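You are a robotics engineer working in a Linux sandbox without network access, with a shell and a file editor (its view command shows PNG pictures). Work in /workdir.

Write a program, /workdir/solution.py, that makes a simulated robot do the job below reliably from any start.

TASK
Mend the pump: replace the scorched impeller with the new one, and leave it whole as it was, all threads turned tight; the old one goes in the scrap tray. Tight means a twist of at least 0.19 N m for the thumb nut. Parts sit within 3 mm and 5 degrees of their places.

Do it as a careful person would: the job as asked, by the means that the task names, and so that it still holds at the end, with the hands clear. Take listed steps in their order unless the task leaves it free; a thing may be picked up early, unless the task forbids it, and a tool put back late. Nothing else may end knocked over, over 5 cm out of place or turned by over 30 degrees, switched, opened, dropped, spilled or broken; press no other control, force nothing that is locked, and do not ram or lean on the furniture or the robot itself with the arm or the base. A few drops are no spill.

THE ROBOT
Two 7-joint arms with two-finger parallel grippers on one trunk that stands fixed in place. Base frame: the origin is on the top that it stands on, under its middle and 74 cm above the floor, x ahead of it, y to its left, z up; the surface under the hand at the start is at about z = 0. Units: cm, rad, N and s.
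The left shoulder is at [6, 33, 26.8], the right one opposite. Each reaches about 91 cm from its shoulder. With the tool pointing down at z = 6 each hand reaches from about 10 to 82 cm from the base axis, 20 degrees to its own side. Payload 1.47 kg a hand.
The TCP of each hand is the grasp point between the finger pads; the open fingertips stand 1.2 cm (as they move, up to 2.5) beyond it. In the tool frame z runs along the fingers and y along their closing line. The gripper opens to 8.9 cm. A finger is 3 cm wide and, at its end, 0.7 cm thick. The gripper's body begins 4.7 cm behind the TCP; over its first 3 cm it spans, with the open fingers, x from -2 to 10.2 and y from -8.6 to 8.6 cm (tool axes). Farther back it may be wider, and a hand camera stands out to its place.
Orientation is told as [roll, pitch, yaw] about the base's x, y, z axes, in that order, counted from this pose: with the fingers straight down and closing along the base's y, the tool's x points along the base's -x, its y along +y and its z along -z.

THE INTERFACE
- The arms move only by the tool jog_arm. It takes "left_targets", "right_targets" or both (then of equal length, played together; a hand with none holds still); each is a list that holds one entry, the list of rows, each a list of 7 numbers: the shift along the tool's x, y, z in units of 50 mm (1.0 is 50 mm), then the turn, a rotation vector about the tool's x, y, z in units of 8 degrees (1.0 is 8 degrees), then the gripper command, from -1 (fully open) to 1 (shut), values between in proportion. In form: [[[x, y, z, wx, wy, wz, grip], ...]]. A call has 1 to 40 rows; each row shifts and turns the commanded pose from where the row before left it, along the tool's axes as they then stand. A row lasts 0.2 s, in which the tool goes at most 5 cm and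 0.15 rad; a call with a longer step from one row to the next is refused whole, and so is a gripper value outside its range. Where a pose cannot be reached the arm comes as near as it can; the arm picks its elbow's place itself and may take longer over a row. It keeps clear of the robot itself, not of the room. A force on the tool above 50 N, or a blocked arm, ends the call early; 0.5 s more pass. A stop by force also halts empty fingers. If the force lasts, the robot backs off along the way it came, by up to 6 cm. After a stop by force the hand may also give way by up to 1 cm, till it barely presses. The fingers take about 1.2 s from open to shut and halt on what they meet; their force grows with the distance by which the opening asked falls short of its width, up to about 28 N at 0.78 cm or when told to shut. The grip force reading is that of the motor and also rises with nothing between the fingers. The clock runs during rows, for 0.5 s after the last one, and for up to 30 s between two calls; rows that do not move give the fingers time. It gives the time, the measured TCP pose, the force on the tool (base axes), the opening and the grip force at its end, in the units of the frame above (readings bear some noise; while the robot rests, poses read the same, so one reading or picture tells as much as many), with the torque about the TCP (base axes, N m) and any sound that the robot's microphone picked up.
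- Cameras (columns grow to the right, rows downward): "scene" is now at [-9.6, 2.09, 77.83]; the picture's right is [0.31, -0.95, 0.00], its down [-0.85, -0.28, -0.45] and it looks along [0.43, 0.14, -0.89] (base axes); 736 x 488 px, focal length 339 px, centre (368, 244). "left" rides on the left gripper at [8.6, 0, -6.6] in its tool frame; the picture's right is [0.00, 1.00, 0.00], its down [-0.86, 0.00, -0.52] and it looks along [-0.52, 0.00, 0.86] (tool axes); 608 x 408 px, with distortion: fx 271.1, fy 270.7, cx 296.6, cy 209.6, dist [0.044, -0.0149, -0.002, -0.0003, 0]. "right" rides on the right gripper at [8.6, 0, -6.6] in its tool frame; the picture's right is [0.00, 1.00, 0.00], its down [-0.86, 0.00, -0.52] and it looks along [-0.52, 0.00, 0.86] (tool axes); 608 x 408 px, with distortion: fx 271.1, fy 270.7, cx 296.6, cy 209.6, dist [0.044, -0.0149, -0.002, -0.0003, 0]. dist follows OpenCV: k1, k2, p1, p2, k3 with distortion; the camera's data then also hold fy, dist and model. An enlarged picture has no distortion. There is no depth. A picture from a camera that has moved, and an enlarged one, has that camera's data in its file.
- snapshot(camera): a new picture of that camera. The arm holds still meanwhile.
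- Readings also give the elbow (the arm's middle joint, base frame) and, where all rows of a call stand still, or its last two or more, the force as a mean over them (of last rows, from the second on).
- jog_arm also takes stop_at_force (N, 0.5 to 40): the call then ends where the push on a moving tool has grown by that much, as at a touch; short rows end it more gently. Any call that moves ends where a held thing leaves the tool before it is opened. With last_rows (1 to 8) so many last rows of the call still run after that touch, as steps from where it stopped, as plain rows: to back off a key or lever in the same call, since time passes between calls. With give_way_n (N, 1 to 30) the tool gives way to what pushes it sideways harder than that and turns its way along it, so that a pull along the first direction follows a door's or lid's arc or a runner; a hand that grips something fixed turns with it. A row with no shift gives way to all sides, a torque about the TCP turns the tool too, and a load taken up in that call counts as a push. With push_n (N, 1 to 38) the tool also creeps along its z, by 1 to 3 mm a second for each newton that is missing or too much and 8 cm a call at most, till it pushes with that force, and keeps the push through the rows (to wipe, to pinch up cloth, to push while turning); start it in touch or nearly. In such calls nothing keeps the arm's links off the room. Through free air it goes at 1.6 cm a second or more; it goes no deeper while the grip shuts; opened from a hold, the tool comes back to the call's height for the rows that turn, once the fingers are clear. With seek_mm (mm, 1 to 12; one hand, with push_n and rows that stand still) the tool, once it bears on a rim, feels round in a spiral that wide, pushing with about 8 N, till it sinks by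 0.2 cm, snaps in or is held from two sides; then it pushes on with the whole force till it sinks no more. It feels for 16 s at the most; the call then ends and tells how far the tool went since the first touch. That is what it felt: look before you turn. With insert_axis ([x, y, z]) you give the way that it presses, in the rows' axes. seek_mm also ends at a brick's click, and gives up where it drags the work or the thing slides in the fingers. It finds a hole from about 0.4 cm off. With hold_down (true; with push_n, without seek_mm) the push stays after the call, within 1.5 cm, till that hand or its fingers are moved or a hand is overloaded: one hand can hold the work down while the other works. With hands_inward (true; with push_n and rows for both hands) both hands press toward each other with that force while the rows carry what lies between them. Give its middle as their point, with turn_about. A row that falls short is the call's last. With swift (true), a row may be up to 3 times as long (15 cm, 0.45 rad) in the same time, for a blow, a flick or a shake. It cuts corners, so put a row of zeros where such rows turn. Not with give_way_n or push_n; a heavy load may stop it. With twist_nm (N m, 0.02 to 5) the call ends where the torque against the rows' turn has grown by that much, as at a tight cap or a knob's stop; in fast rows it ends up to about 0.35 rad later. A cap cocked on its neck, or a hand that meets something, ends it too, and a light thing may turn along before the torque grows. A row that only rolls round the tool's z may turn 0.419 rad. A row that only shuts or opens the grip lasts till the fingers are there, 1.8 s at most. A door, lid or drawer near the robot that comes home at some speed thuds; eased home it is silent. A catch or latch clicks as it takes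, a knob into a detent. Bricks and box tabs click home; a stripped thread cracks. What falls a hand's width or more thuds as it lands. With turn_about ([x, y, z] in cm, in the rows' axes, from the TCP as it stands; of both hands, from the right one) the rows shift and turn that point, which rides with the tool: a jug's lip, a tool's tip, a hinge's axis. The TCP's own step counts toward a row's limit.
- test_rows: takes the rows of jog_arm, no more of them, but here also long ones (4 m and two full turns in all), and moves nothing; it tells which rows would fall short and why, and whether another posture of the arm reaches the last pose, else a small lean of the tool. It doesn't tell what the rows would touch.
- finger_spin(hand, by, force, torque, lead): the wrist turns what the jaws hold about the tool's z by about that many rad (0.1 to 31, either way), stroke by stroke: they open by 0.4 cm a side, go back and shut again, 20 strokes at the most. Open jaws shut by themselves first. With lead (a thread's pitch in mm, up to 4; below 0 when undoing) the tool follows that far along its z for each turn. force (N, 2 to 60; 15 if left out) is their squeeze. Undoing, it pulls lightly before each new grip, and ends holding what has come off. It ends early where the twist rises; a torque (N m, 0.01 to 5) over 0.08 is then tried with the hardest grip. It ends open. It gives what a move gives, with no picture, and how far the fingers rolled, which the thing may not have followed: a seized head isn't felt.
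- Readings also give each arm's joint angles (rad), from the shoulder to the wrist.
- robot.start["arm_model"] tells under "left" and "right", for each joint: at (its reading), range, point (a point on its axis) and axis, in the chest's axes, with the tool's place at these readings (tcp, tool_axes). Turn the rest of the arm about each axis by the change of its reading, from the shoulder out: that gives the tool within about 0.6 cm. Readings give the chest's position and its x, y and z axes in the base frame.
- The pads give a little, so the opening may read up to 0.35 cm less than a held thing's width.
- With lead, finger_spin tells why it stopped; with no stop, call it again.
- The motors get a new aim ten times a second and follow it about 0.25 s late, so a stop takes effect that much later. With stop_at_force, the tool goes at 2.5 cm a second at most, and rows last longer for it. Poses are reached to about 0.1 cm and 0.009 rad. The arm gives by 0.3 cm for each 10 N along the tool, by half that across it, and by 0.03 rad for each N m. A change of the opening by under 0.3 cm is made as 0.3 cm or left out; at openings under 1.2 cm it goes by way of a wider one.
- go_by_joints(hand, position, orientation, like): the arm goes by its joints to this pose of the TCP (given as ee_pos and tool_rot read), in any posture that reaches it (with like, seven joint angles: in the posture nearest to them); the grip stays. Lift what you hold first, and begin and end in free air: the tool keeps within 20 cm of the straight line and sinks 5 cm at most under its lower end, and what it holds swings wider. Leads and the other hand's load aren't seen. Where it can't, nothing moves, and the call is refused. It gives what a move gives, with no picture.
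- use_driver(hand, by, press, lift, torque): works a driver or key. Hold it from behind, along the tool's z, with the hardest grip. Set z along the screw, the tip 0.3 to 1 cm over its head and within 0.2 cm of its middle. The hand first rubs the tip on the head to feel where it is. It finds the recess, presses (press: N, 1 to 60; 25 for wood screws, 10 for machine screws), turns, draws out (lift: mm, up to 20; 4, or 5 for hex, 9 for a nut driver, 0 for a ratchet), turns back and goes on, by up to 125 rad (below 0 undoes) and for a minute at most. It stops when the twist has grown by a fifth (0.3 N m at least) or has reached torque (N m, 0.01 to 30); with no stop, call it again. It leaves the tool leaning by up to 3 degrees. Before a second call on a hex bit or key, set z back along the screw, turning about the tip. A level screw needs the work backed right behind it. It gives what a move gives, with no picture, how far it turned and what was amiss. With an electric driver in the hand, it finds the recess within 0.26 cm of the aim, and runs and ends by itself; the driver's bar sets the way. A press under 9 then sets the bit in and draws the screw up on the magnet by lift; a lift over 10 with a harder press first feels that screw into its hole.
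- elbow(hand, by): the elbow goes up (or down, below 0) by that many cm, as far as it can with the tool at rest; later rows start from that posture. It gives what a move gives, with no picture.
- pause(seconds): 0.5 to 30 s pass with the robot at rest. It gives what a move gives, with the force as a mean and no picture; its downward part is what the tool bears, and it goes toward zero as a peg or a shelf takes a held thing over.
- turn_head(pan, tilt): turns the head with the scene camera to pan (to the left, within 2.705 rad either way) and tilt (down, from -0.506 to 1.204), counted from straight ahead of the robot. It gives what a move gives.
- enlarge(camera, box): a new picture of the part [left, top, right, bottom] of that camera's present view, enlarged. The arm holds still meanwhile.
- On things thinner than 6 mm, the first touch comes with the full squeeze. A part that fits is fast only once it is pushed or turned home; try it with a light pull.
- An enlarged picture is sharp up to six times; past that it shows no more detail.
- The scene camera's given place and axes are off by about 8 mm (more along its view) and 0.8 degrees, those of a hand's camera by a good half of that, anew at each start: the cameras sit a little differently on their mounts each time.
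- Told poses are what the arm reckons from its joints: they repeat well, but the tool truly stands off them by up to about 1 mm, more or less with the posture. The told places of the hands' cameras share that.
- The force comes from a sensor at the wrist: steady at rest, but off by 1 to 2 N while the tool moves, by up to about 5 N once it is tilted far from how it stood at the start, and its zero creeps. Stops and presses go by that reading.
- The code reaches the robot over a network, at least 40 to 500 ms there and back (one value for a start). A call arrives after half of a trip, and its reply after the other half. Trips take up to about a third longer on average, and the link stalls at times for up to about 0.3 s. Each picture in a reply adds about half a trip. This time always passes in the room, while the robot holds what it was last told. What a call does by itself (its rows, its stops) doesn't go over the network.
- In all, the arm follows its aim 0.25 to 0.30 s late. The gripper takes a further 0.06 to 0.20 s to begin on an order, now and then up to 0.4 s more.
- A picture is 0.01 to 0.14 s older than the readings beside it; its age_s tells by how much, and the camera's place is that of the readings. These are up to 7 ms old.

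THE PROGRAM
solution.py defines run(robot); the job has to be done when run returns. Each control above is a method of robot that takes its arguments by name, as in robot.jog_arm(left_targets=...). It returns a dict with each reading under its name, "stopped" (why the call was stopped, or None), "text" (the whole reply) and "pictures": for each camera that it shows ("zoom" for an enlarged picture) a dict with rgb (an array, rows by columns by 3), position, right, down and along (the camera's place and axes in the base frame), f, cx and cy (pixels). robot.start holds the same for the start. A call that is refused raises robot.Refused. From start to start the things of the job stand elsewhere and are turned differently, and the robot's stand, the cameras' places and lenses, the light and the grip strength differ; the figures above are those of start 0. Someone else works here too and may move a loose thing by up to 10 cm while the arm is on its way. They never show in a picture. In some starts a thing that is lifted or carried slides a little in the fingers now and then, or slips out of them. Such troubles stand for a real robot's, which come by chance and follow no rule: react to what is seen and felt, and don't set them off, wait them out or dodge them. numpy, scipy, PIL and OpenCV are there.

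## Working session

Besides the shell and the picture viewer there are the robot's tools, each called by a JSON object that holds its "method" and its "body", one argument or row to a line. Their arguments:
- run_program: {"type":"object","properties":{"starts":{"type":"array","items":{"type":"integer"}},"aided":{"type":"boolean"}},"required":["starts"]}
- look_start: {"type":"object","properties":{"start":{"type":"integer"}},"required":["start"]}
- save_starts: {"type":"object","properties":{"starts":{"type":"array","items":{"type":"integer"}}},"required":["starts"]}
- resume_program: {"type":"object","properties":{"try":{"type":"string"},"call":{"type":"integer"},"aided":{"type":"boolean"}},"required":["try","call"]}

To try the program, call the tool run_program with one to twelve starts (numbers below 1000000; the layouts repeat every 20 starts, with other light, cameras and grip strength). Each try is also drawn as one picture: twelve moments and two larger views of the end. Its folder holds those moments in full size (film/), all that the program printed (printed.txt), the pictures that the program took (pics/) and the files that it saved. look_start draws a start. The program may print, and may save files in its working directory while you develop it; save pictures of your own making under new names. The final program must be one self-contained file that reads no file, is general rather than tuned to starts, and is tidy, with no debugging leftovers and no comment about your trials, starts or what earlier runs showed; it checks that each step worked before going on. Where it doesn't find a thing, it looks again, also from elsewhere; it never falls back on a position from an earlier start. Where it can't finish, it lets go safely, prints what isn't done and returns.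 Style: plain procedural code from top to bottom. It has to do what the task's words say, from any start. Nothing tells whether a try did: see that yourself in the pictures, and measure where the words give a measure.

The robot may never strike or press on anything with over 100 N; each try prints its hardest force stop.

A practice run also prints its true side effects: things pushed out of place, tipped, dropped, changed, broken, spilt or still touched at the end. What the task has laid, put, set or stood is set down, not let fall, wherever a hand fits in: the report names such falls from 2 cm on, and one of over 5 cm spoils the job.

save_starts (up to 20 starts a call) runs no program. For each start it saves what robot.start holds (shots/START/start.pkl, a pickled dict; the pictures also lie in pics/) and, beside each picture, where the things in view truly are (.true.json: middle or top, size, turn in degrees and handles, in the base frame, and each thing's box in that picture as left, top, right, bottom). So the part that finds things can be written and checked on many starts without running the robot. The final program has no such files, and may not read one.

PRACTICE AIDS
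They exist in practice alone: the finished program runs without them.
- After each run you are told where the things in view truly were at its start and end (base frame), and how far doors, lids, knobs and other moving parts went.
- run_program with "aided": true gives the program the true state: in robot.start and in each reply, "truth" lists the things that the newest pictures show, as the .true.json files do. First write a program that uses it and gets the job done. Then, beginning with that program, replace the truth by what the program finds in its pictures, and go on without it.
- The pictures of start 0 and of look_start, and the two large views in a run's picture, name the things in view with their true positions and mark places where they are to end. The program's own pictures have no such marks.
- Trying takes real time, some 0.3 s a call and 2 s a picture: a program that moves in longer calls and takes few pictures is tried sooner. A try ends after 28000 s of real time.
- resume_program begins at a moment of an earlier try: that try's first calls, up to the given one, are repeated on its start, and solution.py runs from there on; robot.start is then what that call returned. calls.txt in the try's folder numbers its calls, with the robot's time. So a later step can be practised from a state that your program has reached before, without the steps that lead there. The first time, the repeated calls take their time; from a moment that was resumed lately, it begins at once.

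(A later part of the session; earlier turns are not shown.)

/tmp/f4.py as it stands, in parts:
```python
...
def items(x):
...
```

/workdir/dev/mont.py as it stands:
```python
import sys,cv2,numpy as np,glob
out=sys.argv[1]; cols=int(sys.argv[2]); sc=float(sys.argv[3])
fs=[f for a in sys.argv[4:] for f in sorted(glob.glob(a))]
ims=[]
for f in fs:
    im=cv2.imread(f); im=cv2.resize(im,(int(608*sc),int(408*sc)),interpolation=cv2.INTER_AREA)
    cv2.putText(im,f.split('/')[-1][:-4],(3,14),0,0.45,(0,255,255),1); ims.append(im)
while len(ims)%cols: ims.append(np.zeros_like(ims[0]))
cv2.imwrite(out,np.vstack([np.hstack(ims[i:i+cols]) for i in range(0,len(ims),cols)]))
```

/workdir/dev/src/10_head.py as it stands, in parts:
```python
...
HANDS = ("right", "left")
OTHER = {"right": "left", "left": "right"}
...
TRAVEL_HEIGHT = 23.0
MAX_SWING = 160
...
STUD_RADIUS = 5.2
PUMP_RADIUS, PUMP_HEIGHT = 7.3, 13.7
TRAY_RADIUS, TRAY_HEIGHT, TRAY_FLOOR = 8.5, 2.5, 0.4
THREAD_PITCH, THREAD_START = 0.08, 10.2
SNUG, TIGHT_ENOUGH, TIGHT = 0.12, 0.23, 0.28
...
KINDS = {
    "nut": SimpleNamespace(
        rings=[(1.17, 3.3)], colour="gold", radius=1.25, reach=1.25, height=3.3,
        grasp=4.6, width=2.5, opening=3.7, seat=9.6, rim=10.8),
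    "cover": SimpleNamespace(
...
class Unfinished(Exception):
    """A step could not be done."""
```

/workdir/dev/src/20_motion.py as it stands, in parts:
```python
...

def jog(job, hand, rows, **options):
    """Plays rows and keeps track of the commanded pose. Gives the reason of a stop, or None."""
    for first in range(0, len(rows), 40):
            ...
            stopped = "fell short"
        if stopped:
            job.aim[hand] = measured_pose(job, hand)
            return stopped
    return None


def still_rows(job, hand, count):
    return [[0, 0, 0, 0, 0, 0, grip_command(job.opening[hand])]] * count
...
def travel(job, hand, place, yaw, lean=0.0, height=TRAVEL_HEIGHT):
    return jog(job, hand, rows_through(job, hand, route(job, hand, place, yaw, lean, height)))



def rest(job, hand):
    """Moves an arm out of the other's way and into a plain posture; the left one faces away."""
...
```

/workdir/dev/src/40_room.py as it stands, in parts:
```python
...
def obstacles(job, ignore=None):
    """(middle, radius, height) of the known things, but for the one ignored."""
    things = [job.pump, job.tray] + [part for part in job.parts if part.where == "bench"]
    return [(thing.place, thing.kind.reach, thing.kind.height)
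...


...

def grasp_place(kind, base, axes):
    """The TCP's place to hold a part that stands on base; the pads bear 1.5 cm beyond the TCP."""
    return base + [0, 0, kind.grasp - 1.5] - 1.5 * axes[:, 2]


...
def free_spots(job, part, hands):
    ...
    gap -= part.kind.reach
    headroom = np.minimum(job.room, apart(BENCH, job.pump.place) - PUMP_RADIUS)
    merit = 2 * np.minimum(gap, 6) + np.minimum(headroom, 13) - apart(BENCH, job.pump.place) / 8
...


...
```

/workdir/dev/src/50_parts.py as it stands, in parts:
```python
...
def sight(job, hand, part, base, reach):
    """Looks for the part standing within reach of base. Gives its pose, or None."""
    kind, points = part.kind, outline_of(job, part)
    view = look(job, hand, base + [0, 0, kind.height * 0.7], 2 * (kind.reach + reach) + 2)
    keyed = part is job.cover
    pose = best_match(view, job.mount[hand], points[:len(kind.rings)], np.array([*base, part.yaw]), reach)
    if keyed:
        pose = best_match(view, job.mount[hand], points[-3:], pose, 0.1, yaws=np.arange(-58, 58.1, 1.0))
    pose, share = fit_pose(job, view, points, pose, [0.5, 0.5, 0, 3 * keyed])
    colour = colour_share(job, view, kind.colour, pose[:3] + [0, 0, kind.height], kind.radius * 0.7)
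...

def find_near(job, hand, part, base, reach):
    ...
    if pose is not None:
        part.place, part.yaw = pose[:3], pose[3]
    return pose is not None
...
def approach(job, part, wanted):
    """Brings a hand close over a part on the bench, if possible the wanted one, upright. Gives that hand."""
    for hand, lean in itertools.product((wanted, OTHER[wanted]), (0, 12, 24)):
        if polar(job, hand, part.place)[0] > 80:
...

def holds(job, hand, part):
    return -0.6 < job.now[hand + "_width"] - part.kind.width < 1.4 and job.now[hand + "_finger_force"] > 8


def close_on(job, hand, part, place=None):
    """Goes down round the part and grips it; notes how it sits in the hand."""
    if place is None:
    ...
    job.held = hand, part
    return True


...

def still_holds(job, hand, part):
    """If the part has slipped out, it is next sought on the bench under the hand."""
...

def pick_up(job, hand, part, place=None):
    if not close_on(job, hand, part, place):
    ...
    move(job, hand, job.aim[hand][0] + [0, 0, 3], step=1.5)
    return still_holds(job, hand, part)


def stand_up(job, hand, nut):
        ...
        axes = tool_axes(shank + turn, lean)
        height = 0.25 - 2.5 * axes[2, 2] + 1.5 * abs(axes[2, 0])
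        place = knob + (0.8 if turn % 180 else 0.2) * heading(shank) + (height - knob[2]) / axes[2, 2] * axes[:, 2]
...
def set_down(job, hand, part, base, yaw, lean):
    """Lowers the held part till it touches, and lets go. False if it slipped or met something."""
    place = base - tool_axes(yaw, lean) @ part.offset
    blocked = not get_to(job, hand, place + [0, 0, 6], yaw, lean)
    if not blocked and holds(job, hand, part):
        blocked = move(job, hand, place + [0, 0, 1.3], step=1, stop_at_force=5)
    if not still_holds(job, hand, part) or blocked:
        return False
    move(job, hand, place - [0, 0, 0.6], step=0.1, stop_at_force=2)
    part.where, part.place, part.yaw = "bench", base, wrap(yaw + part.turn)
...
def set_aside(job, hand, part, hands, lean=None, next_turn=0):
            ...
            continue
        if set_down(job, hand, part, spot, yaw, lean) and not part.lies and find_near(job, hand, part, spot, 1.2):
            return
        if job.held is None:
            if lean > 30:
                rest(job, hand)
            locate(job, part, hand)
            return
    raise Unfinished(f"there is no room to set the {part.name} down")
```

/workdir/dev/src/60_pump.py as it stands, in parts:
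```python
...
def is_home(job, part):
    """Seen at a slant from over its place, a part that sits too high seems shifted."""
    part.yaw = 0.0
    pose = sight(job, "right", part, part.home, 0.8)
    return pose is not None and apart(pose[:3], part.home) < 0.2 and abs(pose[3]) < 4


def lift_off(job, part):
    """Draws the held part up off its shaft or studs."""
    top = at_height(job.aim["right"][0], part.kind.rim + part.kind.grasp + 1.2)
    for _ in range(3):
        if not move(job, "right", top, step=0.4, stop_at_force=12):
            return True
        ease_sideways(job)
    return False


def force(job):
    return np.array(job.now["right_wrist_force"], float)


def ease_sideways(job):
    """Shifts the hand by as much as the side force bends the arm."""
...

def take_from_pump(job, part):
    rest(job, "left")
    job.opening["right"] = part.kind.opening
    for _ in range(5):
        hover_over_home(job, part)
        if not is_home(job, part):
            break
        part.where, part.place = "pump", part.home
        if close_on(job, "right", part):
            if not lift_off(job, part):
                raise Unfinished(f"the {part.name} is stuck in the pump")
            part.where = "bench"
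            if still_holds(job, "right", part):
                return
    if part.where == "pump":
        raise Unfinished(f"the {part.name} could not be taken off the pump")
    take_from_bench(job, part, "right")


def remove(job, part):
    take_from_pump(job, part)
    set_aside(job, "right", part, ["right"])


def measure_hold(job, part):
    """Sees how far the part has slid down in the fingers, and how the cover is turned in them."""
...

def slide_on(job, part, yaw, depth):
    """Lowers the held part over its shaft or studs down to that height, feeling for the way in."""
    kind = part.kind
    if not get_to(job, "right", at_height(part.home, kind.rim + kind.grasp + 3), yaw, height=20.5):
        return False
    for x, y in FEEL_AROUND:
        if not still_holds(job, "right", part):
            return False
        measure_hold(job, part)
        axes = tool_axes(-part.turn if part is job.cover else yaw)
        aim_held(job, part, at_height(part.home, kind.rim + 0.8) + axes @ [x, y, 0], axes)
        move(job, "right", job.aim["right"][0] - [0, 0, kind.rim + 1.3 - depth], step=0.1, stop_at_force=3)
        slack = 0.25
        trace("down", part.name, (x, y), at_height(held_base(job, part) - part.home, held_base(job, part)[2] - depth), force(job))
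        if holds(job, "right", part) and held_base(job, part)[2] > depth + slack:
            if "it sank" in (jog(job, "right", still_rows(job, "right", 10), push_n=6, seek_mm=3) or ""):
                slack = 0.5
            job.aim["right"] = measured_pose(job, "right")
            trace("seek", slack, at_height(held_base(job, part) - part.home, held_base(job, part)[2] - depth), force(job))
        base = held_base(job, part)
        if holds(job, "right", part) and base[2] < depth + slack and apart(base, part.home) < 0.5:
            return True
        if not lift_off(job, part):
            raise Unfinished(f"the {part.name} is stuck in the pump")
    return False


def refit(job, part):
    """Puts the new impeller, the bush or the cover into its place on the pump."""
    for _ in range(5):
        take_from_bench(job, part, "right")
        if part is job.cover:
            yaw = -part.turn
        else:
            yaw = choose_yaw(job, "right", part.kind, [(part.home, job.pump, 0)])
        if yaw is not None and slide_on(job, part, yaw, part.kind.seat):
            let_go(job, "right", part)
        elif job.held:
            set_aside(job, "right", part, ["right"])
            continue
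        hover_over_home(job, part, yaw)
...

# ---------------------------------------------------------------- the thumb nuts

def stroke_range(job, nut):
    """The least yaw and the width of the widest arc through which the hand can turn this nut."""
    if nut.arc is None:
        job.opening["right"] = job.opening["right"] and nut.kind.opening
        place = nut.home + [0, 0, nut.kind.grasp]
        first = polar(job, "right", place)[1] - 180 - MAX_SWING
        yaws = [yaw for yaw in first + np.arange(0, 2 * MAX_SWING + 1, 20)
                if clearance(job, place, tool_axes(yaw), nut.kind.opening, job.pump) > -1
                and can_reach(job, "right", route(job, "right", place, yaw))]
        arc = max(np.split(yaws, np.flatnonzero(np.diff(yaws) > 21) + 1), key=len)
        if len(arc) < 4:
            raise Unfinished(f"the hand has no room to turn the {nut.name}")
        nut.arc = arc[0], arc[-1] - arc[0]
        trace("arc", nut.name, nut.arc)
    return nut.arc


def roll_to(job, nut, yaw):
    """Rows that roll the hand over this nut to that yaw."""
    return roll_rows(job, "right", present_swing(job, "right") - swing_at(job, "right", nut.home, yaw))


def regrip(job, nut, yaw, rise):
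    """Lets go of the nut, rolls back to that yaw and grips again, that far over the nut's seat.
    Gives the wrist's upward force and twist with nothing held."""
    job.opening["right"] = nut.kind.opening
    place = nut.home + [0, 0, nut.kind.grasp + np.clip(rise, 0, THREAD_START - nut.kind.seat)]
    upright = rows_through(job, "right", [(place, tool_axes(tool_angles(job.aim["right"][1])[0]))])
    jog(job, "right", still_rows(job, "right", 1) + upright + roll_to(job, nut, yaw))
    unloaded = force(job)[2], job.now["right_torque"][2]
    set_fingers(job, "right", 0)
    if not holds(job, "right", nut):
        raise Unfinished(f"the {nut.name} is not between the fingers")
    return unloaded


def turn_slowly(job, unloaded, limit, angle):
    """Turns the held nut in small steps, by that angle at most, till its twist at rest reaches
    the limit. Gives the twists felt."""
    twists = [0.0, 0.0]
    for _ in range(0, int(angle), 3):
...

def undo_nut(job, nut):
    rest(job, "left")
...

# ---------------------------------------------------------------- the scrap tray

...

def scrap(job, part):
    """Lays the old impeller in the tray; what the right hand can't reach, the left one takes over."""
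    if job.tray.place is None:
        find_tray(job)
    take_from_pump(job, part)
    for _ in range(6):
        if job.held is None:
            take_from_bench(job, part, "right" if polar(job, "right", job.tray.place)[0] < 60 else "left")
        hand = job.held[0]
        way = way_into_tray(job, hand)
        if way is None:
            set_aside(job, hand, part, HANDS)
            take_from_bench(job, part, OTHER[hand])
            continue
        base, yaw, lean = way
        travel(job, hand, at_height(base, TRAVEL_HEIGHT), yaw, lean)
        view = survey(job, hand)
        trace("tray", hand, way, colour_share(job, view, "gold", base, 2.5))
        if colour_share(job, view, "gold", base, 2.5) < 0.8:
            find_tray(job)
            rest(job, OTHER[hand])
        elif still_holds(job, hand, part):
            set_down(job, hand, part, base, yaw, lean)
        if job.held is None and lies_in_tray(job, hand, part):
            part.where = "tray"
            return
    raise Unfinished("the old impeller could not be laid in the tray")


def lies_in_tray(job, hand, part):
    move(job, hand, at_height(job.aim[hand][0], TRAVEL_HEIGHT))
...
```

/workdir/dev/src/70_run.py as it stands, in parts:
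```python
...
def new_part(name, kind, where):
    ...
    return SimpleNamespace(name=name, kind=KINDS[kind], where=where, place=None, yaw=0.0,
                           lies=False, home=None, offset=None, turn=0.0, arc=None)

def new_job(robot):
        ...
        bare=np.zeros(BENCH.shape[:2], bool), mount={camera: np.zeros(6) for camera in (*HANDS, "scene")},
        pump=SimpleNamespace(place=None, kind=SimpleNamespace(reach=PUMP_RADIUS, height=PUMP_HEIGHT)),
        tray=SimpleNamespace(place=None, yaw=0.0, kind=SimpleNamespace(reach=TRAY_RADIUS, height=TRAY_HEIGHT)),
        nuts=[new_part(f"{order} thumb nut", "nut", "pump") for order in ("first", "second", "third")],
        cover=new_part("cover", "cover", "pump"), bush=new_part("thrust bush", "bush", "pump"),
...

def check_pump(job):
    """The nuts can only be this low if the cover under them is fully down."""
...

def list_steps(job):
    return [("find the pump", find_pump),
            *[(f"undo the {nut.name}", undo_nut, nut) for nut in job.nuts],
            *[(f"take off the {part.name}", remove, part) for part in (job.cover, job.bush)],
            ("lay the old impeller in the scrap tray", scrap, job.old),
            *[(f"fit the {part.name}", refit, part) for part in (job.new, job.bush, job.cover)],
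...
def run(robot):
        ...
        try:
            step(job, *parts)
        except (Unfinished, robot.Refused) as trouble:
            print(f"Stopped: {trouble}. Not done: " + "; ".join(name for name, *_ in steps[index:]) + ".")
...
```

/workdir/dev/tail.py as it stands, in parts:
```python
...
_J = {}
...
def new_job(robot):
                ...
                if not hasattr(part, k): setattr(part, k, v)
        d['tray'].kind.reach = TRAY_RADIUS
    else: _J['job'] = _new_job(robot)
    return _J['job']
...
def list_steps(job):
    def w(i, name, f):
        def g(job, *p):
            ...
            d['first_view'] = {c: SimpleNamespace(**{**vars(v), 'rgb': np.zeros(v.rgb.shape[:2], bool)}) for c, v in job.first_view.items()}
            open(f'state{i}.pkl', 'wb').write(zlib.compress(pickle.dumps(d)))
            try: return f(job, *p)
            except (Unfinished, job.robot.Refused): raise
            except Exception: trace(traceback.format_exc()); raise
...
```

```bash
cd /workdir; ls runs | tail -20; for d in runs/034_*; do echo "== $d"; grep -E 'PRINT|STOP|TEXT' $d/log.txt | grep -v 'is tight' | cut -c1-220 | head -12; done
```

```text
026_start124
027_start124
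028_start124
029_start124
030_start124
031_start124
032_start124
033_start124
034_start110
034_start122
034_start200
034_start201
034_start202
034_start203
034_start205
034_start206
034_start209
034_start212
034_start213
034_start218
== runs/034_start110
[512 982s] PRINT The pump is mended and the old impeller lies in the scrap tray.
== runs/034_start122
[497 886s] PRINT The pump is mended and the old impeller lies in the scrap tray.
== runs/034_start200
[353 702s] PRINT Stopped: the first thumb nut did not run down onto the cover. Not done: run the first thumb nut down; run the second thumb nut down; run the third thumb nut down; tighten the first thumb nut; tighten the
== runs/034_start201
[260 438s] PRINT Stopped: no hand can get at the new impeller. Not done: fit the new impeller; fit the thrust bush; fit the cover; run the first thumb nut down; run the second thumb nut down; run the third thumb nut down
== runs/034_start202
[468 908s] PRINT The pump is mended and the old impeller lies in the scrap tray.
== runs/034_start203
[233 368s] STOP stopped in row 11 (right hand): the held thing left the tool; the commanded pose is now the measured one
[233 368s] TEXT heard: thud
[235 370s] PRINT The thrust bush has slipped out of the hand.
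[349 540s] PRINT The first thumb nut has slipped out of the hand.
[510 871s] PRINT The pump is mended and the old impeller lies in the scrap tray.
== runs/034_start205
[230 412s] STOP stopped in row 8 (right hand): the held thing left the tool; the commanded pose is now the measured one
[230 412s] TEXT heard: thud
[238 422s] PRINT The cover has slipped out of the hand.
[272 461s] TEXT right hand out of reach, approached as far as the arm can: row 11 (row 11: the arm would meet the robot's body; short by 2.9 cm and 0.052 rad)
[338 601s] TEXT left hand out of reach, approached as far as the arm can: row 4 (row 4: the arm would meet the robot's body; short by 1.0 cm and 0.0 rad)
[370 630s] TEXT left hand out of reach, approached as far as the arm can: row 30 (row 30: the arm would meet the robot's body; short by 0.8 cm and 0.017 rad)
[439 753s] TEXT right hand out of reach, approached as far as the arm can: row 15 (row 15: the arm would meet the other arm; short by 1.9 cm and 0.105 rad)
[440 754s] TEXT right hand out of reach, approached as far as the arm can: row 2 (row 2: the arm would meet the other arm; short by 2.0 cm and 0.105 rad)
[443 764s] STOP stopped in row 10 (right hand): the held thing left the tool; the commanded pose is now the measured one
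[443 764s] TEXT heard: thud
[448 770s] PRINT The first thumb nut has slipped out of the hand.
[639 1210s] TEXT right hand out of reach, approached as far as the arm can: row 11 (row 11: the arm would meet the other arm; short by 0.5 cm and 0.087 rad)
== runs/034_start206
[473 870s] PRINT Stopped: the third thumb nut does not sit in its place. Not done: check the closed pump.
== runs/034_start209
[375 696s] PRINT Stopped: the old impeller was not found. Not done: lay the old impeller in the scrap tray; fit the new impeller; fit the thrust bush; fit the cover; run the first thumb nut down; run the second thumb nut
== runs/034_start212
[72 111s] STOP stopped in row 10 (right hand): the held thing left the tool; the commanded pose is now the measured one
[72 111s] TEXT heard: thud
[74 113s] PRINT The first thumb nut has slipped out of the hand.
[281 443s] TEXT left hand out of reach, approached as far as the arm can: row 9 (row 9: the arm is stretched; short by 1.6 cm and 0.052 rad)
[290 458s] TEXT left hand out of reach, approached as far as the arm can: row 21 (row 21: the arm would meet the robot's body; short by 1.8 cm and 0.052 rad)
[364 566s] TEXT left hand out of reach, approached as far as the arm can: row 8 (row 8: the arm is stretched; short by 1.7 cm and 0.052 rad)
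[402 664s] TEXT left hand out of reach, approached as far as the arm can: row 9 (row 9: joint 1 at its end (1 is at the shoulder); short by 1.6 cm and 0.035 rad)
[447 743s] TEXT left hand out of reach, approached as far as the arm can: row 8 (row 8: the arm is stretched; short by 1.4 cm and 0.0 rad)
[465 789s] PRINT Stopped: the old impeller was not found. Not done: lay the old impeller in the scrap tray; fit the new impeller; fit the thrust bush; fit the cover; run the first thumb nut down; run the second thumb nut
== runs/034_start213
[279 493s] TEXT right hand out of reach, approached as far as the arm can: row 8 (row 8: the arm would meet the other arm; short by 1.2 cm and 0.105 rad)
[521 1028s] PRINT The pump is mended and the old impeller lies in the scrap tray.
== runs/034_start218
[290 496s] TEXT left hand out of reach, approached as far as the arm can: row 29 (row 29: the arm would meet the robot's body; short by 0.8 cm and 0.017 rad)
[516 942s] PRINT The pump is mended and the old impeller lies in the scrap tray.
```

View /workdir/start0/pics/000_scene.png

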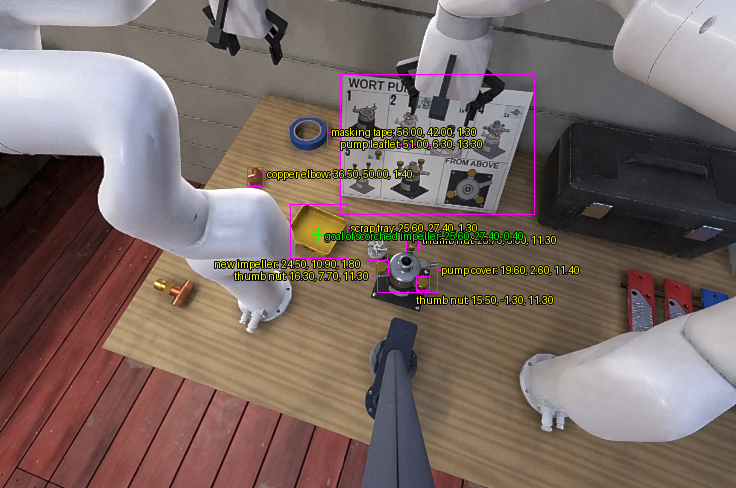

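```bash
cd /workdir; grep -v -E '\] (pull|arc|undone|stroke|bare) ' runs/034_start202/log.txt | cut -c1-170 | sed -n 1,60p; ls runs/034_start202/pics | wc -l; ls runs/034_start202/pics | head -100 | tr '\n' ' '
```

```text
[0 0s] ===== 0 find the pump tests 0
[16 31s] pump [  -0.12   -0.15   -0.5     0.01    0.      0.01   28.46    8.    114.82 -125.53   -0.15] 0.75
[17 31s] ===== 1 undo the first thumb nut tests 0
[80 135s] sight first thumb nut [ 38.75  -9.41   0.   -80.63] 0.69 1.0
[80 135s] ===== 2 undo the second thumb nut tests 18
[144 247s] sight second thumb nut [ 29.96 -12.16   0.   -71.26] 0.62 1.0
[144 247s] ===== 3 undo the third thumb nut tests 36
[208 360s] sight third thumb nut [  9.09  14.66   0.   -19.87] 0.79 1.0
[208 360s] ===== 4 take off the cover tests 54
[211 363s] sight cover [28.46  8.04  9.   -0.05] 0.75 0.47
[224 385s] sight cover [ 38.65 -23.82   0.   -45.22] 0.9 0.4
[224 385s] ===== 5 take off the thrust bush tests 56
[227 390s] sight thrust bush [28.42  8.01 10.28  0.  ] 0.84 0.68
[240 412s] sight thrust bush [ 42.97  -2.01  -0.   -21.78] 0.98 1.0
[240 412s] ===== 6 lay the old impeller in the scrap tray tests 58
[243 415s] sight old impeller [28.46  8.01  6.55 -0.  ] 0.67 0.92
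[249 427s] tray right (array([28.99, 26.49,  0.4 ]), 38.8678450615098, 0) 1.0
[256 440s] in tray (array([28.96, 26.52,  0.  ]), 3.814074993133545) [array([29.  , 26.75,  0.  ])]
[256 440s] ===== 7 fit the new impeller tests 60
[259 443s] sight new impeller [18.7  -7.34  0.   -0.  ] 0.95 1.0
[262 446s] sight new impeller [18.74 -7.31  0.   -0.  ] 0.9 1.0
[268 455s] hold new impeller [-0.02  0.05  0.04] -0.0 0.83
[271 471s] down new impeller (0, 0) [-0.01  0.   -0.03] [-0.3  0.5  0.4]
[275 475s] sight new impeller [28.43  8.07  6.55 -0.  ] 0.7 1.0
[275 475s] ===== 8 fit the thrust bush tests 63
[278 478s] sight thrust bush [ 42.89  -2.03  -0.   -21.78] 0.95 0.83
[281 482s] sight thrust bush [ 42.93  -2.02  -0.   -21.78] 0.96 0.99
[287 491s] hold thrust bush [-0.09  0.07 -0.05] 0.0 0.84
[289 496s] down thrust bush (0, 0) [0.02 0.07 1.47] [-0.6  0.6  0. ]
[290 499s] seek 0.5 [-0.06 -0.09  0.03] [-0.1  0.4  0.6]
[294 503s] sight thrust bush [28.46  8.06 10.28  0.  ] 0.76 0.67
[294 503s] ===== 9 fit the cover tests 66
[297 507s] sight cover [ 38.62 -23.78   0.   -45.23] 0.91 0.57
[301 510s] sight cover [ 38.65 -23.8    0.   -45.2 ] 0.89 0.4
[306 520s] hold cover [-0.09 -0.   -0.03] 0.29 0.71
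[309 530s] down cover (0, 0) [ 0.01 -0.05  0.04] [ 0.2  0.9 -2.8]
[313 534s] sight cover [28.4   8.01  9.    0.09] 0.83 0.49
[313 534s] ===== 10 run the first thumb nut down tests 69
[316 536s] sight first thumb nut [ 38.73  -9.36   0.   -80.63] 0.62 1.0
[319 539s] sight first thumb nut [ 38.75  -9.39   0.   -80.63] 0.67 1.0
[324 549s] hold first thumb nut [-0.09  0.04  0.  ] -0.0 0.9
[327 556s] down first thumb nut (0, 0) [-0.03 -0.07  0.01] [-0.7  0.2  0. ]
[350 626s] twists [0.14]
[353 630s] sight first thumb nut [26.26 12.76  9.6  -0.  ] 0.79 1.0
[353 630s] ===== 11 run the second thumb nut down tests 71
[356 633s] sight second thumb nut [ 29.97 -12.17   0.   -71.26] 0.81 1.0
[359 636s] sight second thumb nut [ 29.99 -12.17   0.   -71.26] 0.71 1.0
[364 645s] hold second thumb nut [-0.08  0.05  0.01] 0.0 0.85
[366 649s] down second thumb nut (0, 0) [0.01 0.03 0.38] [-0.1  0.5 -1. ]
[367 667s] seek 0.25 [-0.03 -0.09 -0.08] [-0.5 -2.1  9.4]
[390 737s] twists [0.29]
[393 740s] sight second thumb nut [25.48  3.74  9.6  -0.  ] 0.83 1.0
[393 740s] ===== 12 run the third thumb nut down tests 73
[396 742s] sight third thumb nut [  9.05  14.63  -0.   -19.87] 0.73 1.0
[399 745s] sight third thumb nut [  9.08  14.67  -0.   -19.87] 0.81 1.0
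[404 755s] hold third thumb nut [-0.04  0.03  0.12] 0.0 0.92
[406 760s] down third thumb nut (0, 0) [0.04 0.05 0.31] [-0.7  0.7 -0.8]
[407 778s] seek 0.25 [ 0.01 -0.09 -0.2 ] [0.1 1.3 4.1]
[430 849s] twists [0.13]
[433 852s] sight third thumb nut [33.65  8.01  9.6  -0.  ] 0.77 1.0
116
000_left.json 000_left.png 000_right.json 000_right.png 000_scene.json 000_scene.png 006_zoom.json 006_zoom.png 008_zoom.json 008_zoom.png 011_zoom.json 011_zoom.png 013_zoom.json 013_zoom.png 015_zoom.json 015_zoom.png 018_zoom.json 018_zoom.png 020_zoom.json 020_zoom.png 021_zoom.json 021_zoom.png 090_zoom.json 090_zoom.png 093_zoom.json 093_zoom.png 100_zoom.json 100_zoom.png 164_zoom.json 164_zoom.png 167_zoom.json 167_zoom.png 174_zoom.json 174_zoom.png 235_zoom.json 235_zoom.png 239_zoom.json 239_zoom.png 245_zoom.json 245_zoom.png 248_zoom.json 248_zoom.png 253_zoom.json 253_zoom.png 256_zoom.json 256_zoom.png 262_zoom.json 262_zoom.png 266_zoom.json 266_zoom.png 270_zoom.json 270_zoom.png 273_zoom.json 273_zoom.png 280_zoom.json 280_zoom.png 283_zoom.json 283_zoom.png 289_zoom.json 289_zoom.png 297_zoom.json 297_zoom.png 300_zoom.json 300_zoom.png 303_zoom.json 303_zoom.png 309_zoom.json 309_zoom.png 317_zoom.json 317_zoom.png 320_zoom.json 320_zoom.png 323_zoom.json 323_zoom.png 329_zoom.json 329_zoom.png 337_zoom.json 337_zoom.png 340_zoom.json 340_zoom.png 344_zoom.json 344_zoom.png 350_zoom.json 350_zoom.png 357_zoom.json 357_zoom.png 360_zoom.json 360_zoom.png 363_zoom.json 363_zoom.png 369_zoom.json 369_zoom.png 400_zoom.json 400_zoom.png 403_zoom.json 403_zoom.png 406_zoom.json 406_zoom.png 411_zoom.json 411_zoom.png 
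```

```bash
cd /workdir; P=runs/034_start202/pics; python dev/mont.py /tmp/a.png 3 0.75 $P/021_zoom.png $P/303_zoom.png $P/309_zoom.png $P/317_zoom.png $P/320_zoom.png $P/323_zoom.png $P/329_zoom.png $P/344_zoom.png $P/357_zoom.png
```

```text
(no output)
```

View /tmp/a.png

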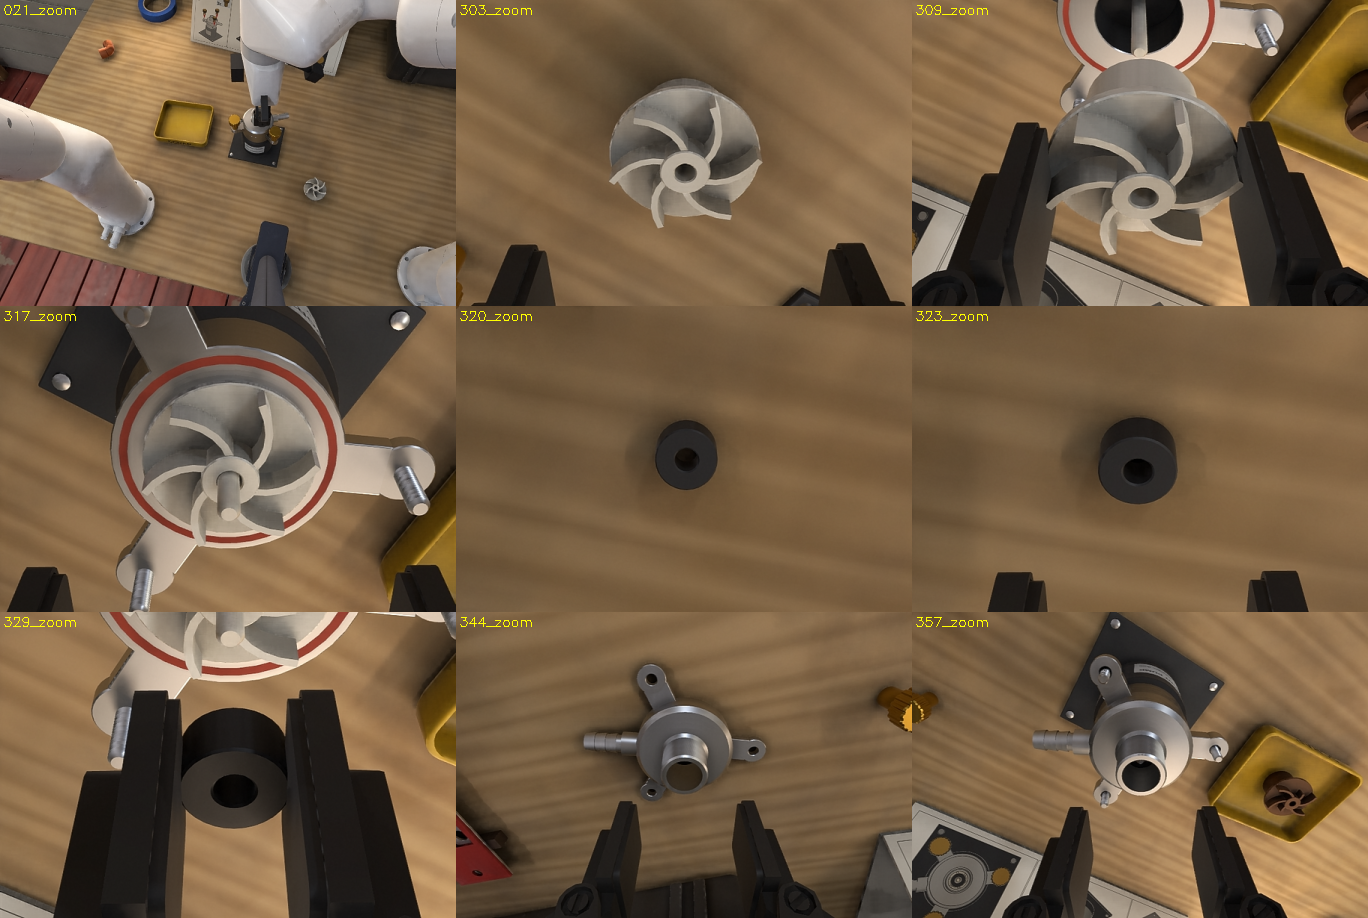

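```bash
cd /workdir/dev; cp -r src src_v34; python - <<'P'
import re
def sub(f, a, b, n=1):
    s=open('src/'+f).read()
    assert s.count(a)==n, (f, a, s.count(a))
    open('src/'+f,'w').write(s.replace(a,b))
H,M,V,R,PA,PU,RU='10_head.py','20_motion.py','30_vision.py','40_room.py','50_parts.py','60_pump.py','70_run.py'
sub(H,'''PUMP_RADIUS, PUMP_HEIGHT = 7.3, 13.7
TRAY_RADIUS, TRAY_HEIGHT, TRAY_FLOOR = 8.5, 2.5, 0.4
''','''CLOSED_PUMP = SimpleNamespace(reach=7.3, height=13.7)
OPEN_PUMP = SimpleNamespace(reach=6.1, height=11.8)
TRAY = SimpleNamespace(reach=8.5, height=2.5, floor=0.4)
''')
sub(H,'''    """A step could not be done."""
''','''    """A step could not be done."""


class Slipped(Exception):
    """The held part has left the fingers."""
''')
sub(M,'''def jog(job, hand, rows, **options):
''','''def holds(job, hand, part):
    return -0.6 < job.now[hand + "_width"] - part.kind.width < 1.4 and job.now[hand + "_finger_force"] > 8


def jog(job, hand, rows, **options):
''')
sub(M,'''        if stopped:
            job.aim[hand] = measured_pose(job, hand)
            return stopped
''','''        if stopped:
            job.aim[hand] = measured_pose(job, hand)
        if job.held and job.held[0] == hand and job.opening[hand] == 0 and not holds(job, *job.held):
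            raise Slipped
        if stopped:
            return stopped
''')
sub(M,'''height)))



def rest''','''height)))


def rest''')
sub(R,'''    return base + [0, 0, kind.grasp - 1.5] - 1.5 * axes[:, 2]
''','''    place = base + [0, 0, kind.grasp - 1.5] - 1.5 * axes[:, 2]
    return at_height(place, max(place[2], base[2] + tip_depth(axes) + 0.25))
''')
sub(R,'''def grasp_place(''','''def tip_depth(axes):
    """How far the shut fingers' lowest corner lies under the TCP."""
    return 1.5 * abs(axes[2, 0]) - 2.5 * axes[2, 2]


def grasp_place(''')
sub(R,'- PUMP_RADIUS)','- CLOSED_PUMP.reach)')
sub(PA,'''    pose = best_match(view, job.mount[hand], points[:len(kind.rings)], np.array([*base, part.yaw]), reach)
''','''    heights = (0,) if job.mount[hand].any() else (-0.8, -0.4, 0, 0.4, 0.8)
    pose = best_match(view, job.mount[hand], points[:len(kind.rings)], np.array([*base, part.yaw]), reach, heights)
''')
sub(PA,'[0.5, 0.5, 0, 3 * keyed])','[0.5, 0.5, heights[-1], 3 * keyed])')
sub(PA,'''    """Looks for the part standing within reach of base. Gives its pose, or None."""''',
'''    """Looks for the part standing within reach of base. Gives its pose, or None.
    To a camera whose mount isn't measured, the part may seem to stand higher or lower."""''')
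sub(PA,'part.place, part.yaw = pose[:3], pose[3]','part.place, part.yaw = at_height(pose, base[2]), pose[3]')
sub(PA,'(0, 12, 24)):','(0, 12, -12, 24, -24)):')
sub(PA,'''def holds(job, hand, part):
    return -0.6 < job.now[hand + "_width"] - part.kind.width < 1.4 and job.now[hand + "_finger_force"] > 8


''','')
s=open('src/'+PA).read()
a=s.index('def still_holds'); b=s.index('def pick_up')
s=s[:a]+s[b:]
open('src/'+PA,'w').write(s)
sub(PA,'''    return still_holds(job, hand, part)
''','''    return True
''')
sub(PA,'height = 0.25 - 2.5 * axes[2, 2] + 1.5 * abs(axes[2, 0])','height = tip_depth(axes) + 0.25')
sub(PA,'''False if it slipped or met something."""
    place = base - tool_axes(yaw, lean) @ part.offset
    blocked = not get_to(job, hand, place + [0, 0, 6], yaw, lean)
    if not blocked and holds(job, hand, part):
        blocked = move(job, hand, place + [0, 0, 1.3], step=1, stop_at_force=5)
    if not still_holds(job, hand, part) or blocked:
        return False
''','''False if it met something on the way."""
    place = base - tool_axes(yaw, lean) @ part.offset
    if (not get_to(job, hand, place + [0, 0, 6], yaw, lean)
            or move(job, hand, place + [0, 0, 1.3], step=1, stop_at_force=5)):
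        return False
''')
sub(PA,'''        if set_down(job, hand, part, spot, yaw, lean) and not part.lies and find_near(job, hand, part, spot, 1.2):
            return
        if job.held is None:
            if lean > 30:
                rest(job, hand)
            locate(job, part, hand)
            return
''','''        if set_down(job, hand, part, spot, yaw, lean):
            if lean > 30:
                rest(job, hand)
            if part.lies or not find_near(job, hand, part, spot, 1.2):
                locate(job, part, hand)
            return
''')
# pump
sub(PU,'''    """Seen at a slant from over its place, a part that sits too high seems shifted."""
    part.yaw = 0.0
    pose = sight(job, "right", part, part.home, 0.8)
    return pose is not None and apart(pose[:3], part.home) < 0.2 and abs(pose[3]) < 4
''','''    """Seen at a slant from over its place, a part that sits too high seems shifted.
    A nut counts as home anywhere along its thread."""
    part.yaw = 0.0
    pose = sight(job, "right", part, part.home, 1.0)
    within = 0.8 if part.kind is KINDS["nut"] else 0.25
    return pose is not None and apart(pose[:3], part.home) < within and abs(pose[3]) < 4


def find_dropped(job):
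    """Opens the empty hand and sees whether the part has dropped back into its place or elsewhere."""
    hand, part = job.held
    print(f"The {part.name} has slipped out of the hand.")
    part.where, part.place = "bench", at_height(job.aim[hand][0], 0)
    let_go(job, hand, part)
    if hand == "right" and apart(part.place, part.home) < 3:
        hover_over_home(job, part)
        if is_home(job, part):
            part.where, part.place = "pump", part.home
            return
    locate(job, part, hand)
''')
s=open('src/'+PU).read()
a=s.index('def lift_off'); b=s.index('def force')
s=s[:a]+'''def lift_off(job, part):
    """Draws the held part up off its shaft or studs."""
    top = at_height(job.aim["right"][0], part.kind.rim + part.kind.grasp + 1.2)
    for _ in range(3):
        if not move(job, "right", top, step=0.4, stop_at_force=12):
            part.where = "bench"
            return True
        ease_sideways(job)
    return False


'''+s[b:]
a=s.index('def take_from_pump'); b=s.index('def measure_hold')
s=s[:a]+'''def take_from_pump(job, part):
    rest(job, "left")
    job.opening["right"] = part.kind.opening
    for _ in range(3):
        hover_over_home(job, part)
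        if is_home(job, part) and close_on(job, "right", part):
            if not lift_off(job, part):
                raise Unfinished(f"the {part.name} is stuck in the pump")
            return
    raise Unfinished(f"the {part.name} could not be taken off the pump")


def remove(job, part):
    """Takes a nut, the cover or the bush off the pump and stands it on the bench."""
    if part.where == "bench":
        take_from_bench(job, part, "right")
    elif part.kind is KINDS["nut"]:
        undo_nut(job, part)
    else:
        take_from_pump(job, part)
    set_aside(job, "right", part, ["right"])


'''+s[b:]
a=s.index('def slide_on'); b=s.index('# ---------------------------------------------------------------- the thumb nuts')
s=s[:a]+'''def slide_on(job, part, yaw, depth):
    """Lowers the held part over its shaft or studs down to that height, feeling for the way in."""
    kind = part.kind
    if not get_to(job, "right", at_height(part.home, kind.rim + kind.grasp + 3), yaw, height=20.5):
        return False
    for x, y in FEEL_AROUND:
        measure_hold(job, part)
        axes = tool_axes(-part.turn if part is job.cover else yaw)
        aim_held(job, part, at_height(part.home, kind.rim + 0.8) + axes @ [x, y, 0], axes)
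        move(job, "right", job.aim["right"][0] - [0, 0, kind.rim + 1.3 - depth], step=0.1, stop_at_force=3)
        slack = 0.25
        trace("down", part.name, (x, y), at_height(held_base(job, part) - part.home, held_base(job, part)[2] - depth), force(job))
        if held_base(job, part)[2] > depth + slack:
            if "it sank" in (jog(job, "right", still_rows(job, "right", 10), push_n=6, seek_mm=3) or ""):
                slack = 0.5
            job.aim["right"] = measured_pose(job, "right")
            trace("seek", slack, at_height(held_base(job, part) - part.home, held_base(job, part)[2] - depth), force(job))
        base = held_base(job, part)
        if base[2] < depth + slack and apart(base, part.home) < 0.5:
            part.where, part.place = "pump", part.home
            return True
        if not lift_off(job, part):
            raise Unfinished(f"the {part.name} is stuck in the pump")
    return False


def refit(job, part):
    """Puts the new impeller, the bush or the cover into its place on the pump."""
    for _ in range(5):
        if part.where == "pump":
            return
        take_from_bench(job, part, "right")
        yaw = -part.turn if part is job.cover else choose_yaw(job, "right", part.kind, [(part.home, job.pump, 0)])
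        if yaw is None or not slide_on(job, part, yaw, part.kind.seat):
            set_aside(job, "right", part, ["right"])
            continue
        let_go(job, "right", part)
        hover_over_home(job, part, yaw)
        if not is_home(job, part):
            part.where, part.place = "bench", at_height(part.home, 0)
    raise Unfinished(f"the {part.name} would not go into its place")


'''+s[b:]
a=s.index('def undo_nut'); b=s.index('# ---------------------------------------------------------------- the scrap tray')
s=s[:a]+'''def grip_nut(job, nut, yaw):
    """Takes hold of a nut on its stud. Gives the wrist's upward force and twist with nothing held."""
    job.opening["right"] = nut.kind.opening
    for _ in range(3):
        hover_over_home(job, nut, yaw)
        unloaded = force(job)[2], job.now["right_torque"][2]
        if close_on(job, "right", nut):
            return unloaded
    raise Unfinished(f"the {nut.name} could not be gripped")


def undo_nut(job, nut):
    """Ends with the nut in the hand, clear of its stud."""
    rest(job, "left")
    least, most = stroke_range(job, nut)
    unloaded = grip_nut(job, nut, (least + most) / 2)[0]
    for _ in range(int(14 * 360 / (most - least))):
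        turn_nut(job, nut, most)
        if not is_on_thread(job, unloaded) and lift_off(job, nut):
            trace("undone", nut.name, nut.rise)
            nut.offset = np.array([0, 0, nut.kind.grasp])
            return
        unloaded = regrip(job, nut, least)[0]
    raise Unfinished(f"the {nut.name} does not come off")


def start_nut(job, nut, yaw):
    """Ends with the nut in the hand, resting on the start of its thread."""
    for _ in range(5):
        take_from_bench(job, nut, "right")
        if slide_on(job, nut, yaw, THREAD_START):
            move(job, "right", job.aim["right"][0] - [0, 0, 0.1])
            nut.rise = THREAD_START - nut.kind.seat
            return
        set_aside(job, "right", nut, ["right"])
    raise Unfinished(f"the {nut.name} would not go onto its stud")


def gets_snug(job, nut):
    """Turns the held nut down, stroke by stroke, till it bears on something."""
    least, most = stroke_range(job, nut)
    for _ in range(int(14 * 360 / (most - least))):
        stopped = turn_nut(job, nut, least, twist_nm=SNUG)
        trace("stroke", nut.rise, force(job), job.now["right_torque"], stopped and stopped[:50])
        unloaded = regrip(job, nut, most)[1]
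        if stopped and turn_slowly(job, unloaded, SNUG, 24)[-1] >= SNUG:
            return True
    return False


def run_nut_down(job, nut):
    """A nut that gets snug before it has gone most of its thread is taken off and started anew."""
    yaw = np.mean(stroke_range(job, nut))
    for _ in range(3):
        if nut.where == "pump":
            grip_nut(job, nut, yaw)
        else:
            start_nut(job, nut, yaw)
        snug = gets_snug(job, nut)
        let_go(job, "right", nut)
        trace("snug", snug, nut.rise)
        if snug and nut.rise < 0.27:
            return
        remove(job, nut)
    raise Unfinished(f"the {nut.name} does not run down onto the cover")


def tighten_nut(job, nut):
    """Turns the nut till the wrist feels that it is tight."""
    least, most = stroke_range(job, nut)
    for _ in range(4):
        unloaded = grip_nut(job, nut, (least + most) / 2)[1]
        twists = turn_slowly(job, unloaded, TIGHT, min((most - least) / 2, 90))
        let_go(job, "right", nut)
        if twists[-1] >= TIGHT or sorted(twists)[-2] >= TIGHT_ENOUGH:
            print(f"The {nut.name} is tight at {max(twists):.2f} N m.")
            return
    raise Unfinished(f"the {nut.name} does not get tight")


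'''+s[b:]
a=s.index('def stroke_range'); b=s.index('def turn_slowly')
s=s[:a]+'''def stroke_range(job, nut):
    """The least and the most yaw of the widest arc through which the hand can turn this nut."""
    if nut.arc is None:
        job.opening["right"] = nut.kind.opening
        place = nut.home + [0, 0, nut.kind.grasp]
        first = polar(job, "right", place)[1] - 180 - MAX_SWING
        yaws = [yaw for yaw in first + np.arange(0, 2 * MAX_SWING + 1, 20)
                if clearance(job, place, tool_axes(yaw), nut.kind.opening, job.pump) > -1
                and can_reach(job, "right", route(job, "right", place, yaw))]
        arc = max(np.split(yaws, np.flatnonzero(np.diff(yaws) > 21) + 1), key=len)
        if len(arc) < 5:
            raise Unfinished(f"the hand has no room to turn the {nut.name}")
        nut.arc = arc[0] + 8, arc[-1] - 8
        trace("arc", nut.name, nut.arc)
    return nut.arc


def roll_to(job, nut, yaw):
    """Rows that roll the hand over this nut to that yaw."""
    return roll_rows(job, "right", present_swing(job, "right") - swing_at(job, "right", nut.home, yaw))


def turn_nut(job, nut, yaw, **options):
    """Rolls the held nut to that yaw and counts how far it has risen on its thread."""
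    swing = present_swing(job, "right")
    stopped = jog(job, "right", roll_to(job, nut, yaw), **options)
    nut.rise += THREAD_PITCH * (present_swing(job, "right") - swing) / 360
    return stopped


def regrip(job, nut, yaw):
    """Lets go of the nut, rolls back to that yaw and grips again.
    Gives the wrist's upward force and twist with nothing held."""
    job.opening["right"] = nut.kind.opening
    place = nut.home + [0, 0, nut.kind.grasp + np.clip(nut.rise, 0, THREAD_START - nut.kind.seat)]
    upright = rows_through(job, "right", [(place, tool_axes(tool_angles(job.aim["right"][1])[0]))])
    jog(job, "right", still_rows(job, "right", 1) + upright + roll_to(job, nut, yaw))
    unloaded = force(job)[2], job.now["right_torque"][2]
    set_fingers(job, "right", 0)
    return unloaded


'''+s[b:]
a=s.index('def scrap'); b=s.index('def lies_in_tray')
s=s[:a]+'''def scrap(job, part):
    """Lays the old impeller in the tray; what the right hand can't reach, the left one takes over."""
    if job.tray.place is None:
        find_tray(job)
    if part.where == "pump":
        take_from_pump(job, part)
    for _ in range(6):
        if job.held is None:
            take_from_bench(job, part, "right" if polar(job, "right", job.tray.place)[0] < 60 else "left")
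        hand = job.held[0]
        way = way_into_tray(job, hand)
        if way is None:
            set_aside(job, hand, part, HANDS)
            take_from_bench(job, part, OTHER[hand])
            continue
        base, yaw, lean = way
        travel(job, hand, at_height(base, TRAVEL_HEIGHT), yaw, lean)
        view = survey(job, hand)
        trace("tray", hand, way, colour_share(job, view, "gold", base, 2.5))
        if colour_share(job, view, "gold", base, 2.5) < 0.8:
            find_tray(job)
            rest(job, OTHER[hand])
        elif set_down(job, hand, part, base, yaw, lean) and lies_in_tray(job, hand, part):
            part.where = "tray"
            return
    raise Unfinished("the old impeller could not be laid in the tray")


'''+s[b:]
s=s.replace('TRAY_FLOOR','TRAY.floor')
open('src/'+PU,'w').write(s)
sub(R,'''    things = [job.pump, job.tray]''','''    job.pump.kind = CLOSED_PUMP if job.cover.where == "pump" else OPEN_PUMP
    things = [job.pump, job.tray]''')
sub(RU,'''        pump=SimpleNamespace(place=None, kind=SimpleNamespace(reach=PUMP_RADIUS, height=PUMP_HEIGHT)),
        tray=SimpleNamespace(place=None, yaw=0.0, kind=SimpleNamespace(reach=TRAY_RADIUS, height=TRAY_HEIGHT)),
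''','''        pump=SimpleNamespace(place=None, kind=CLOSED_PUMP), tray=SimpleNamespace(place=None, yaw=0.0, kind=TRAY),
''')
sub(RU,'turn=0.0, arc=None)','turn=0.0, arc=None, rise=0.0)')
s=open('src/'+RU).read()
a=s.index('def check_pump'); b=s.index('def list_steps')
s=s[:a]+'''def carry_out(job, step, *parts):
    """Does a step. After a slip it finds the part and takes the step up again."""
    for _ in range(6):
        try:
            return step(job, *parts)
        except Slipped:
            find_dropped(job)
    raise Unfinished("the part keeps slipping out of the hand")


def clear_hands(job):
    """Lets go of what a hand still holds, on the pump or on the bench, and moves both arms away."""
    if job.held:
        hand, part = job.held
        try:
            if part.where == "bench":
                set_aside(job, hand, part, [hand])
        except (Unfinished, Slipped, job.robot.Refused):
            if job.held:
                job.held = None
                move(job, hand, at_height(job.aim[hand][0], 2), step=0.5, stop_at_force=3)
        let_go(job, hand, part)
    for hand in HANDS:
        try:
            rest(job, hand)
        except job.robot.Refused as refusal:
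            print(f"The {hand} arm stays where it is: {refusal}")


'''+s[b:]
s=s.replace('''            *[(f"undo the {nut.name}", undo_nut, nut) for nut in job.nuts],
            *[(f"take off the {part.name}", remove, part) for part in (job.cover, job.bush)],
''','''            *[(f"take off the {part.name}", remove, part) for part in (*job.nuts, job.cover, job.bush)],
''').replace(''' for nut in job.nuts],
            ("check the closed pump", check_pump)]''',''' for nut in job.nuts]]''').replace('            step(job, *parts)\n        except (Unf','            carry_out(job, step, *parts)\n        except (Unf')
open('src/'+RU,'w').write(s)
s=open('tail.py').read()
s=s.replace("        d['tray'].kind.reach = TRAY_RADIUS\n","        d['tray'].kind = TRAY\n")
s=s.replace("except (Unfinished, job.robot.Refused): raise","except (Unfinished, Slipped, job.robot.Refused): raise")
s=s.replace("            open(f'state{i}.pkl', 'wb').write(zlib.compress(pickle.dumps(d)))","            again = _J.setdefault('again', {}); again[i] = again.get(i, -1) + 1\n            open(f'state{i}' + 'r' * again[i] + '.pkl', 'wb').write(zlib.compress(pickle.dumps(d)))")
s+='''_fd = find_dropped
def find_dropped(job):
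    trace('SLIP at', job.aim[job.held[0]][0], 'width', job.now[job.held[0] + '_width'])
    d = {k: v for k, v in vars(job).items() if k != 'robot'}
    d['now'] = {k: v for k, v in job.now.items() if k != 'pictures'}; d['n'] = _J.get('n', 0)
    d['first_view'] = {c: SimpleNamespace(**{**vars(v), 'rgb': np.zeros(v.rgb.shape[:2], bool)}) for c, v in job.first_view.items()}
    open(f'stateslip{d["n"]}.pkl', 'wb').write(zlib.compress(pickle.dumps(d)))
    part = job.held[1]
    _fd(job)
    trace('FOUND', part.name, part.where, part.place, part.lies)
'''
open('tail.py','w').write(s)
P
grep -n "still_holds\|PUMP_RADIUS\|TRAY_\|width)" src/*.py; ./mkdev.sh
```

```text
1365 solution.py
```

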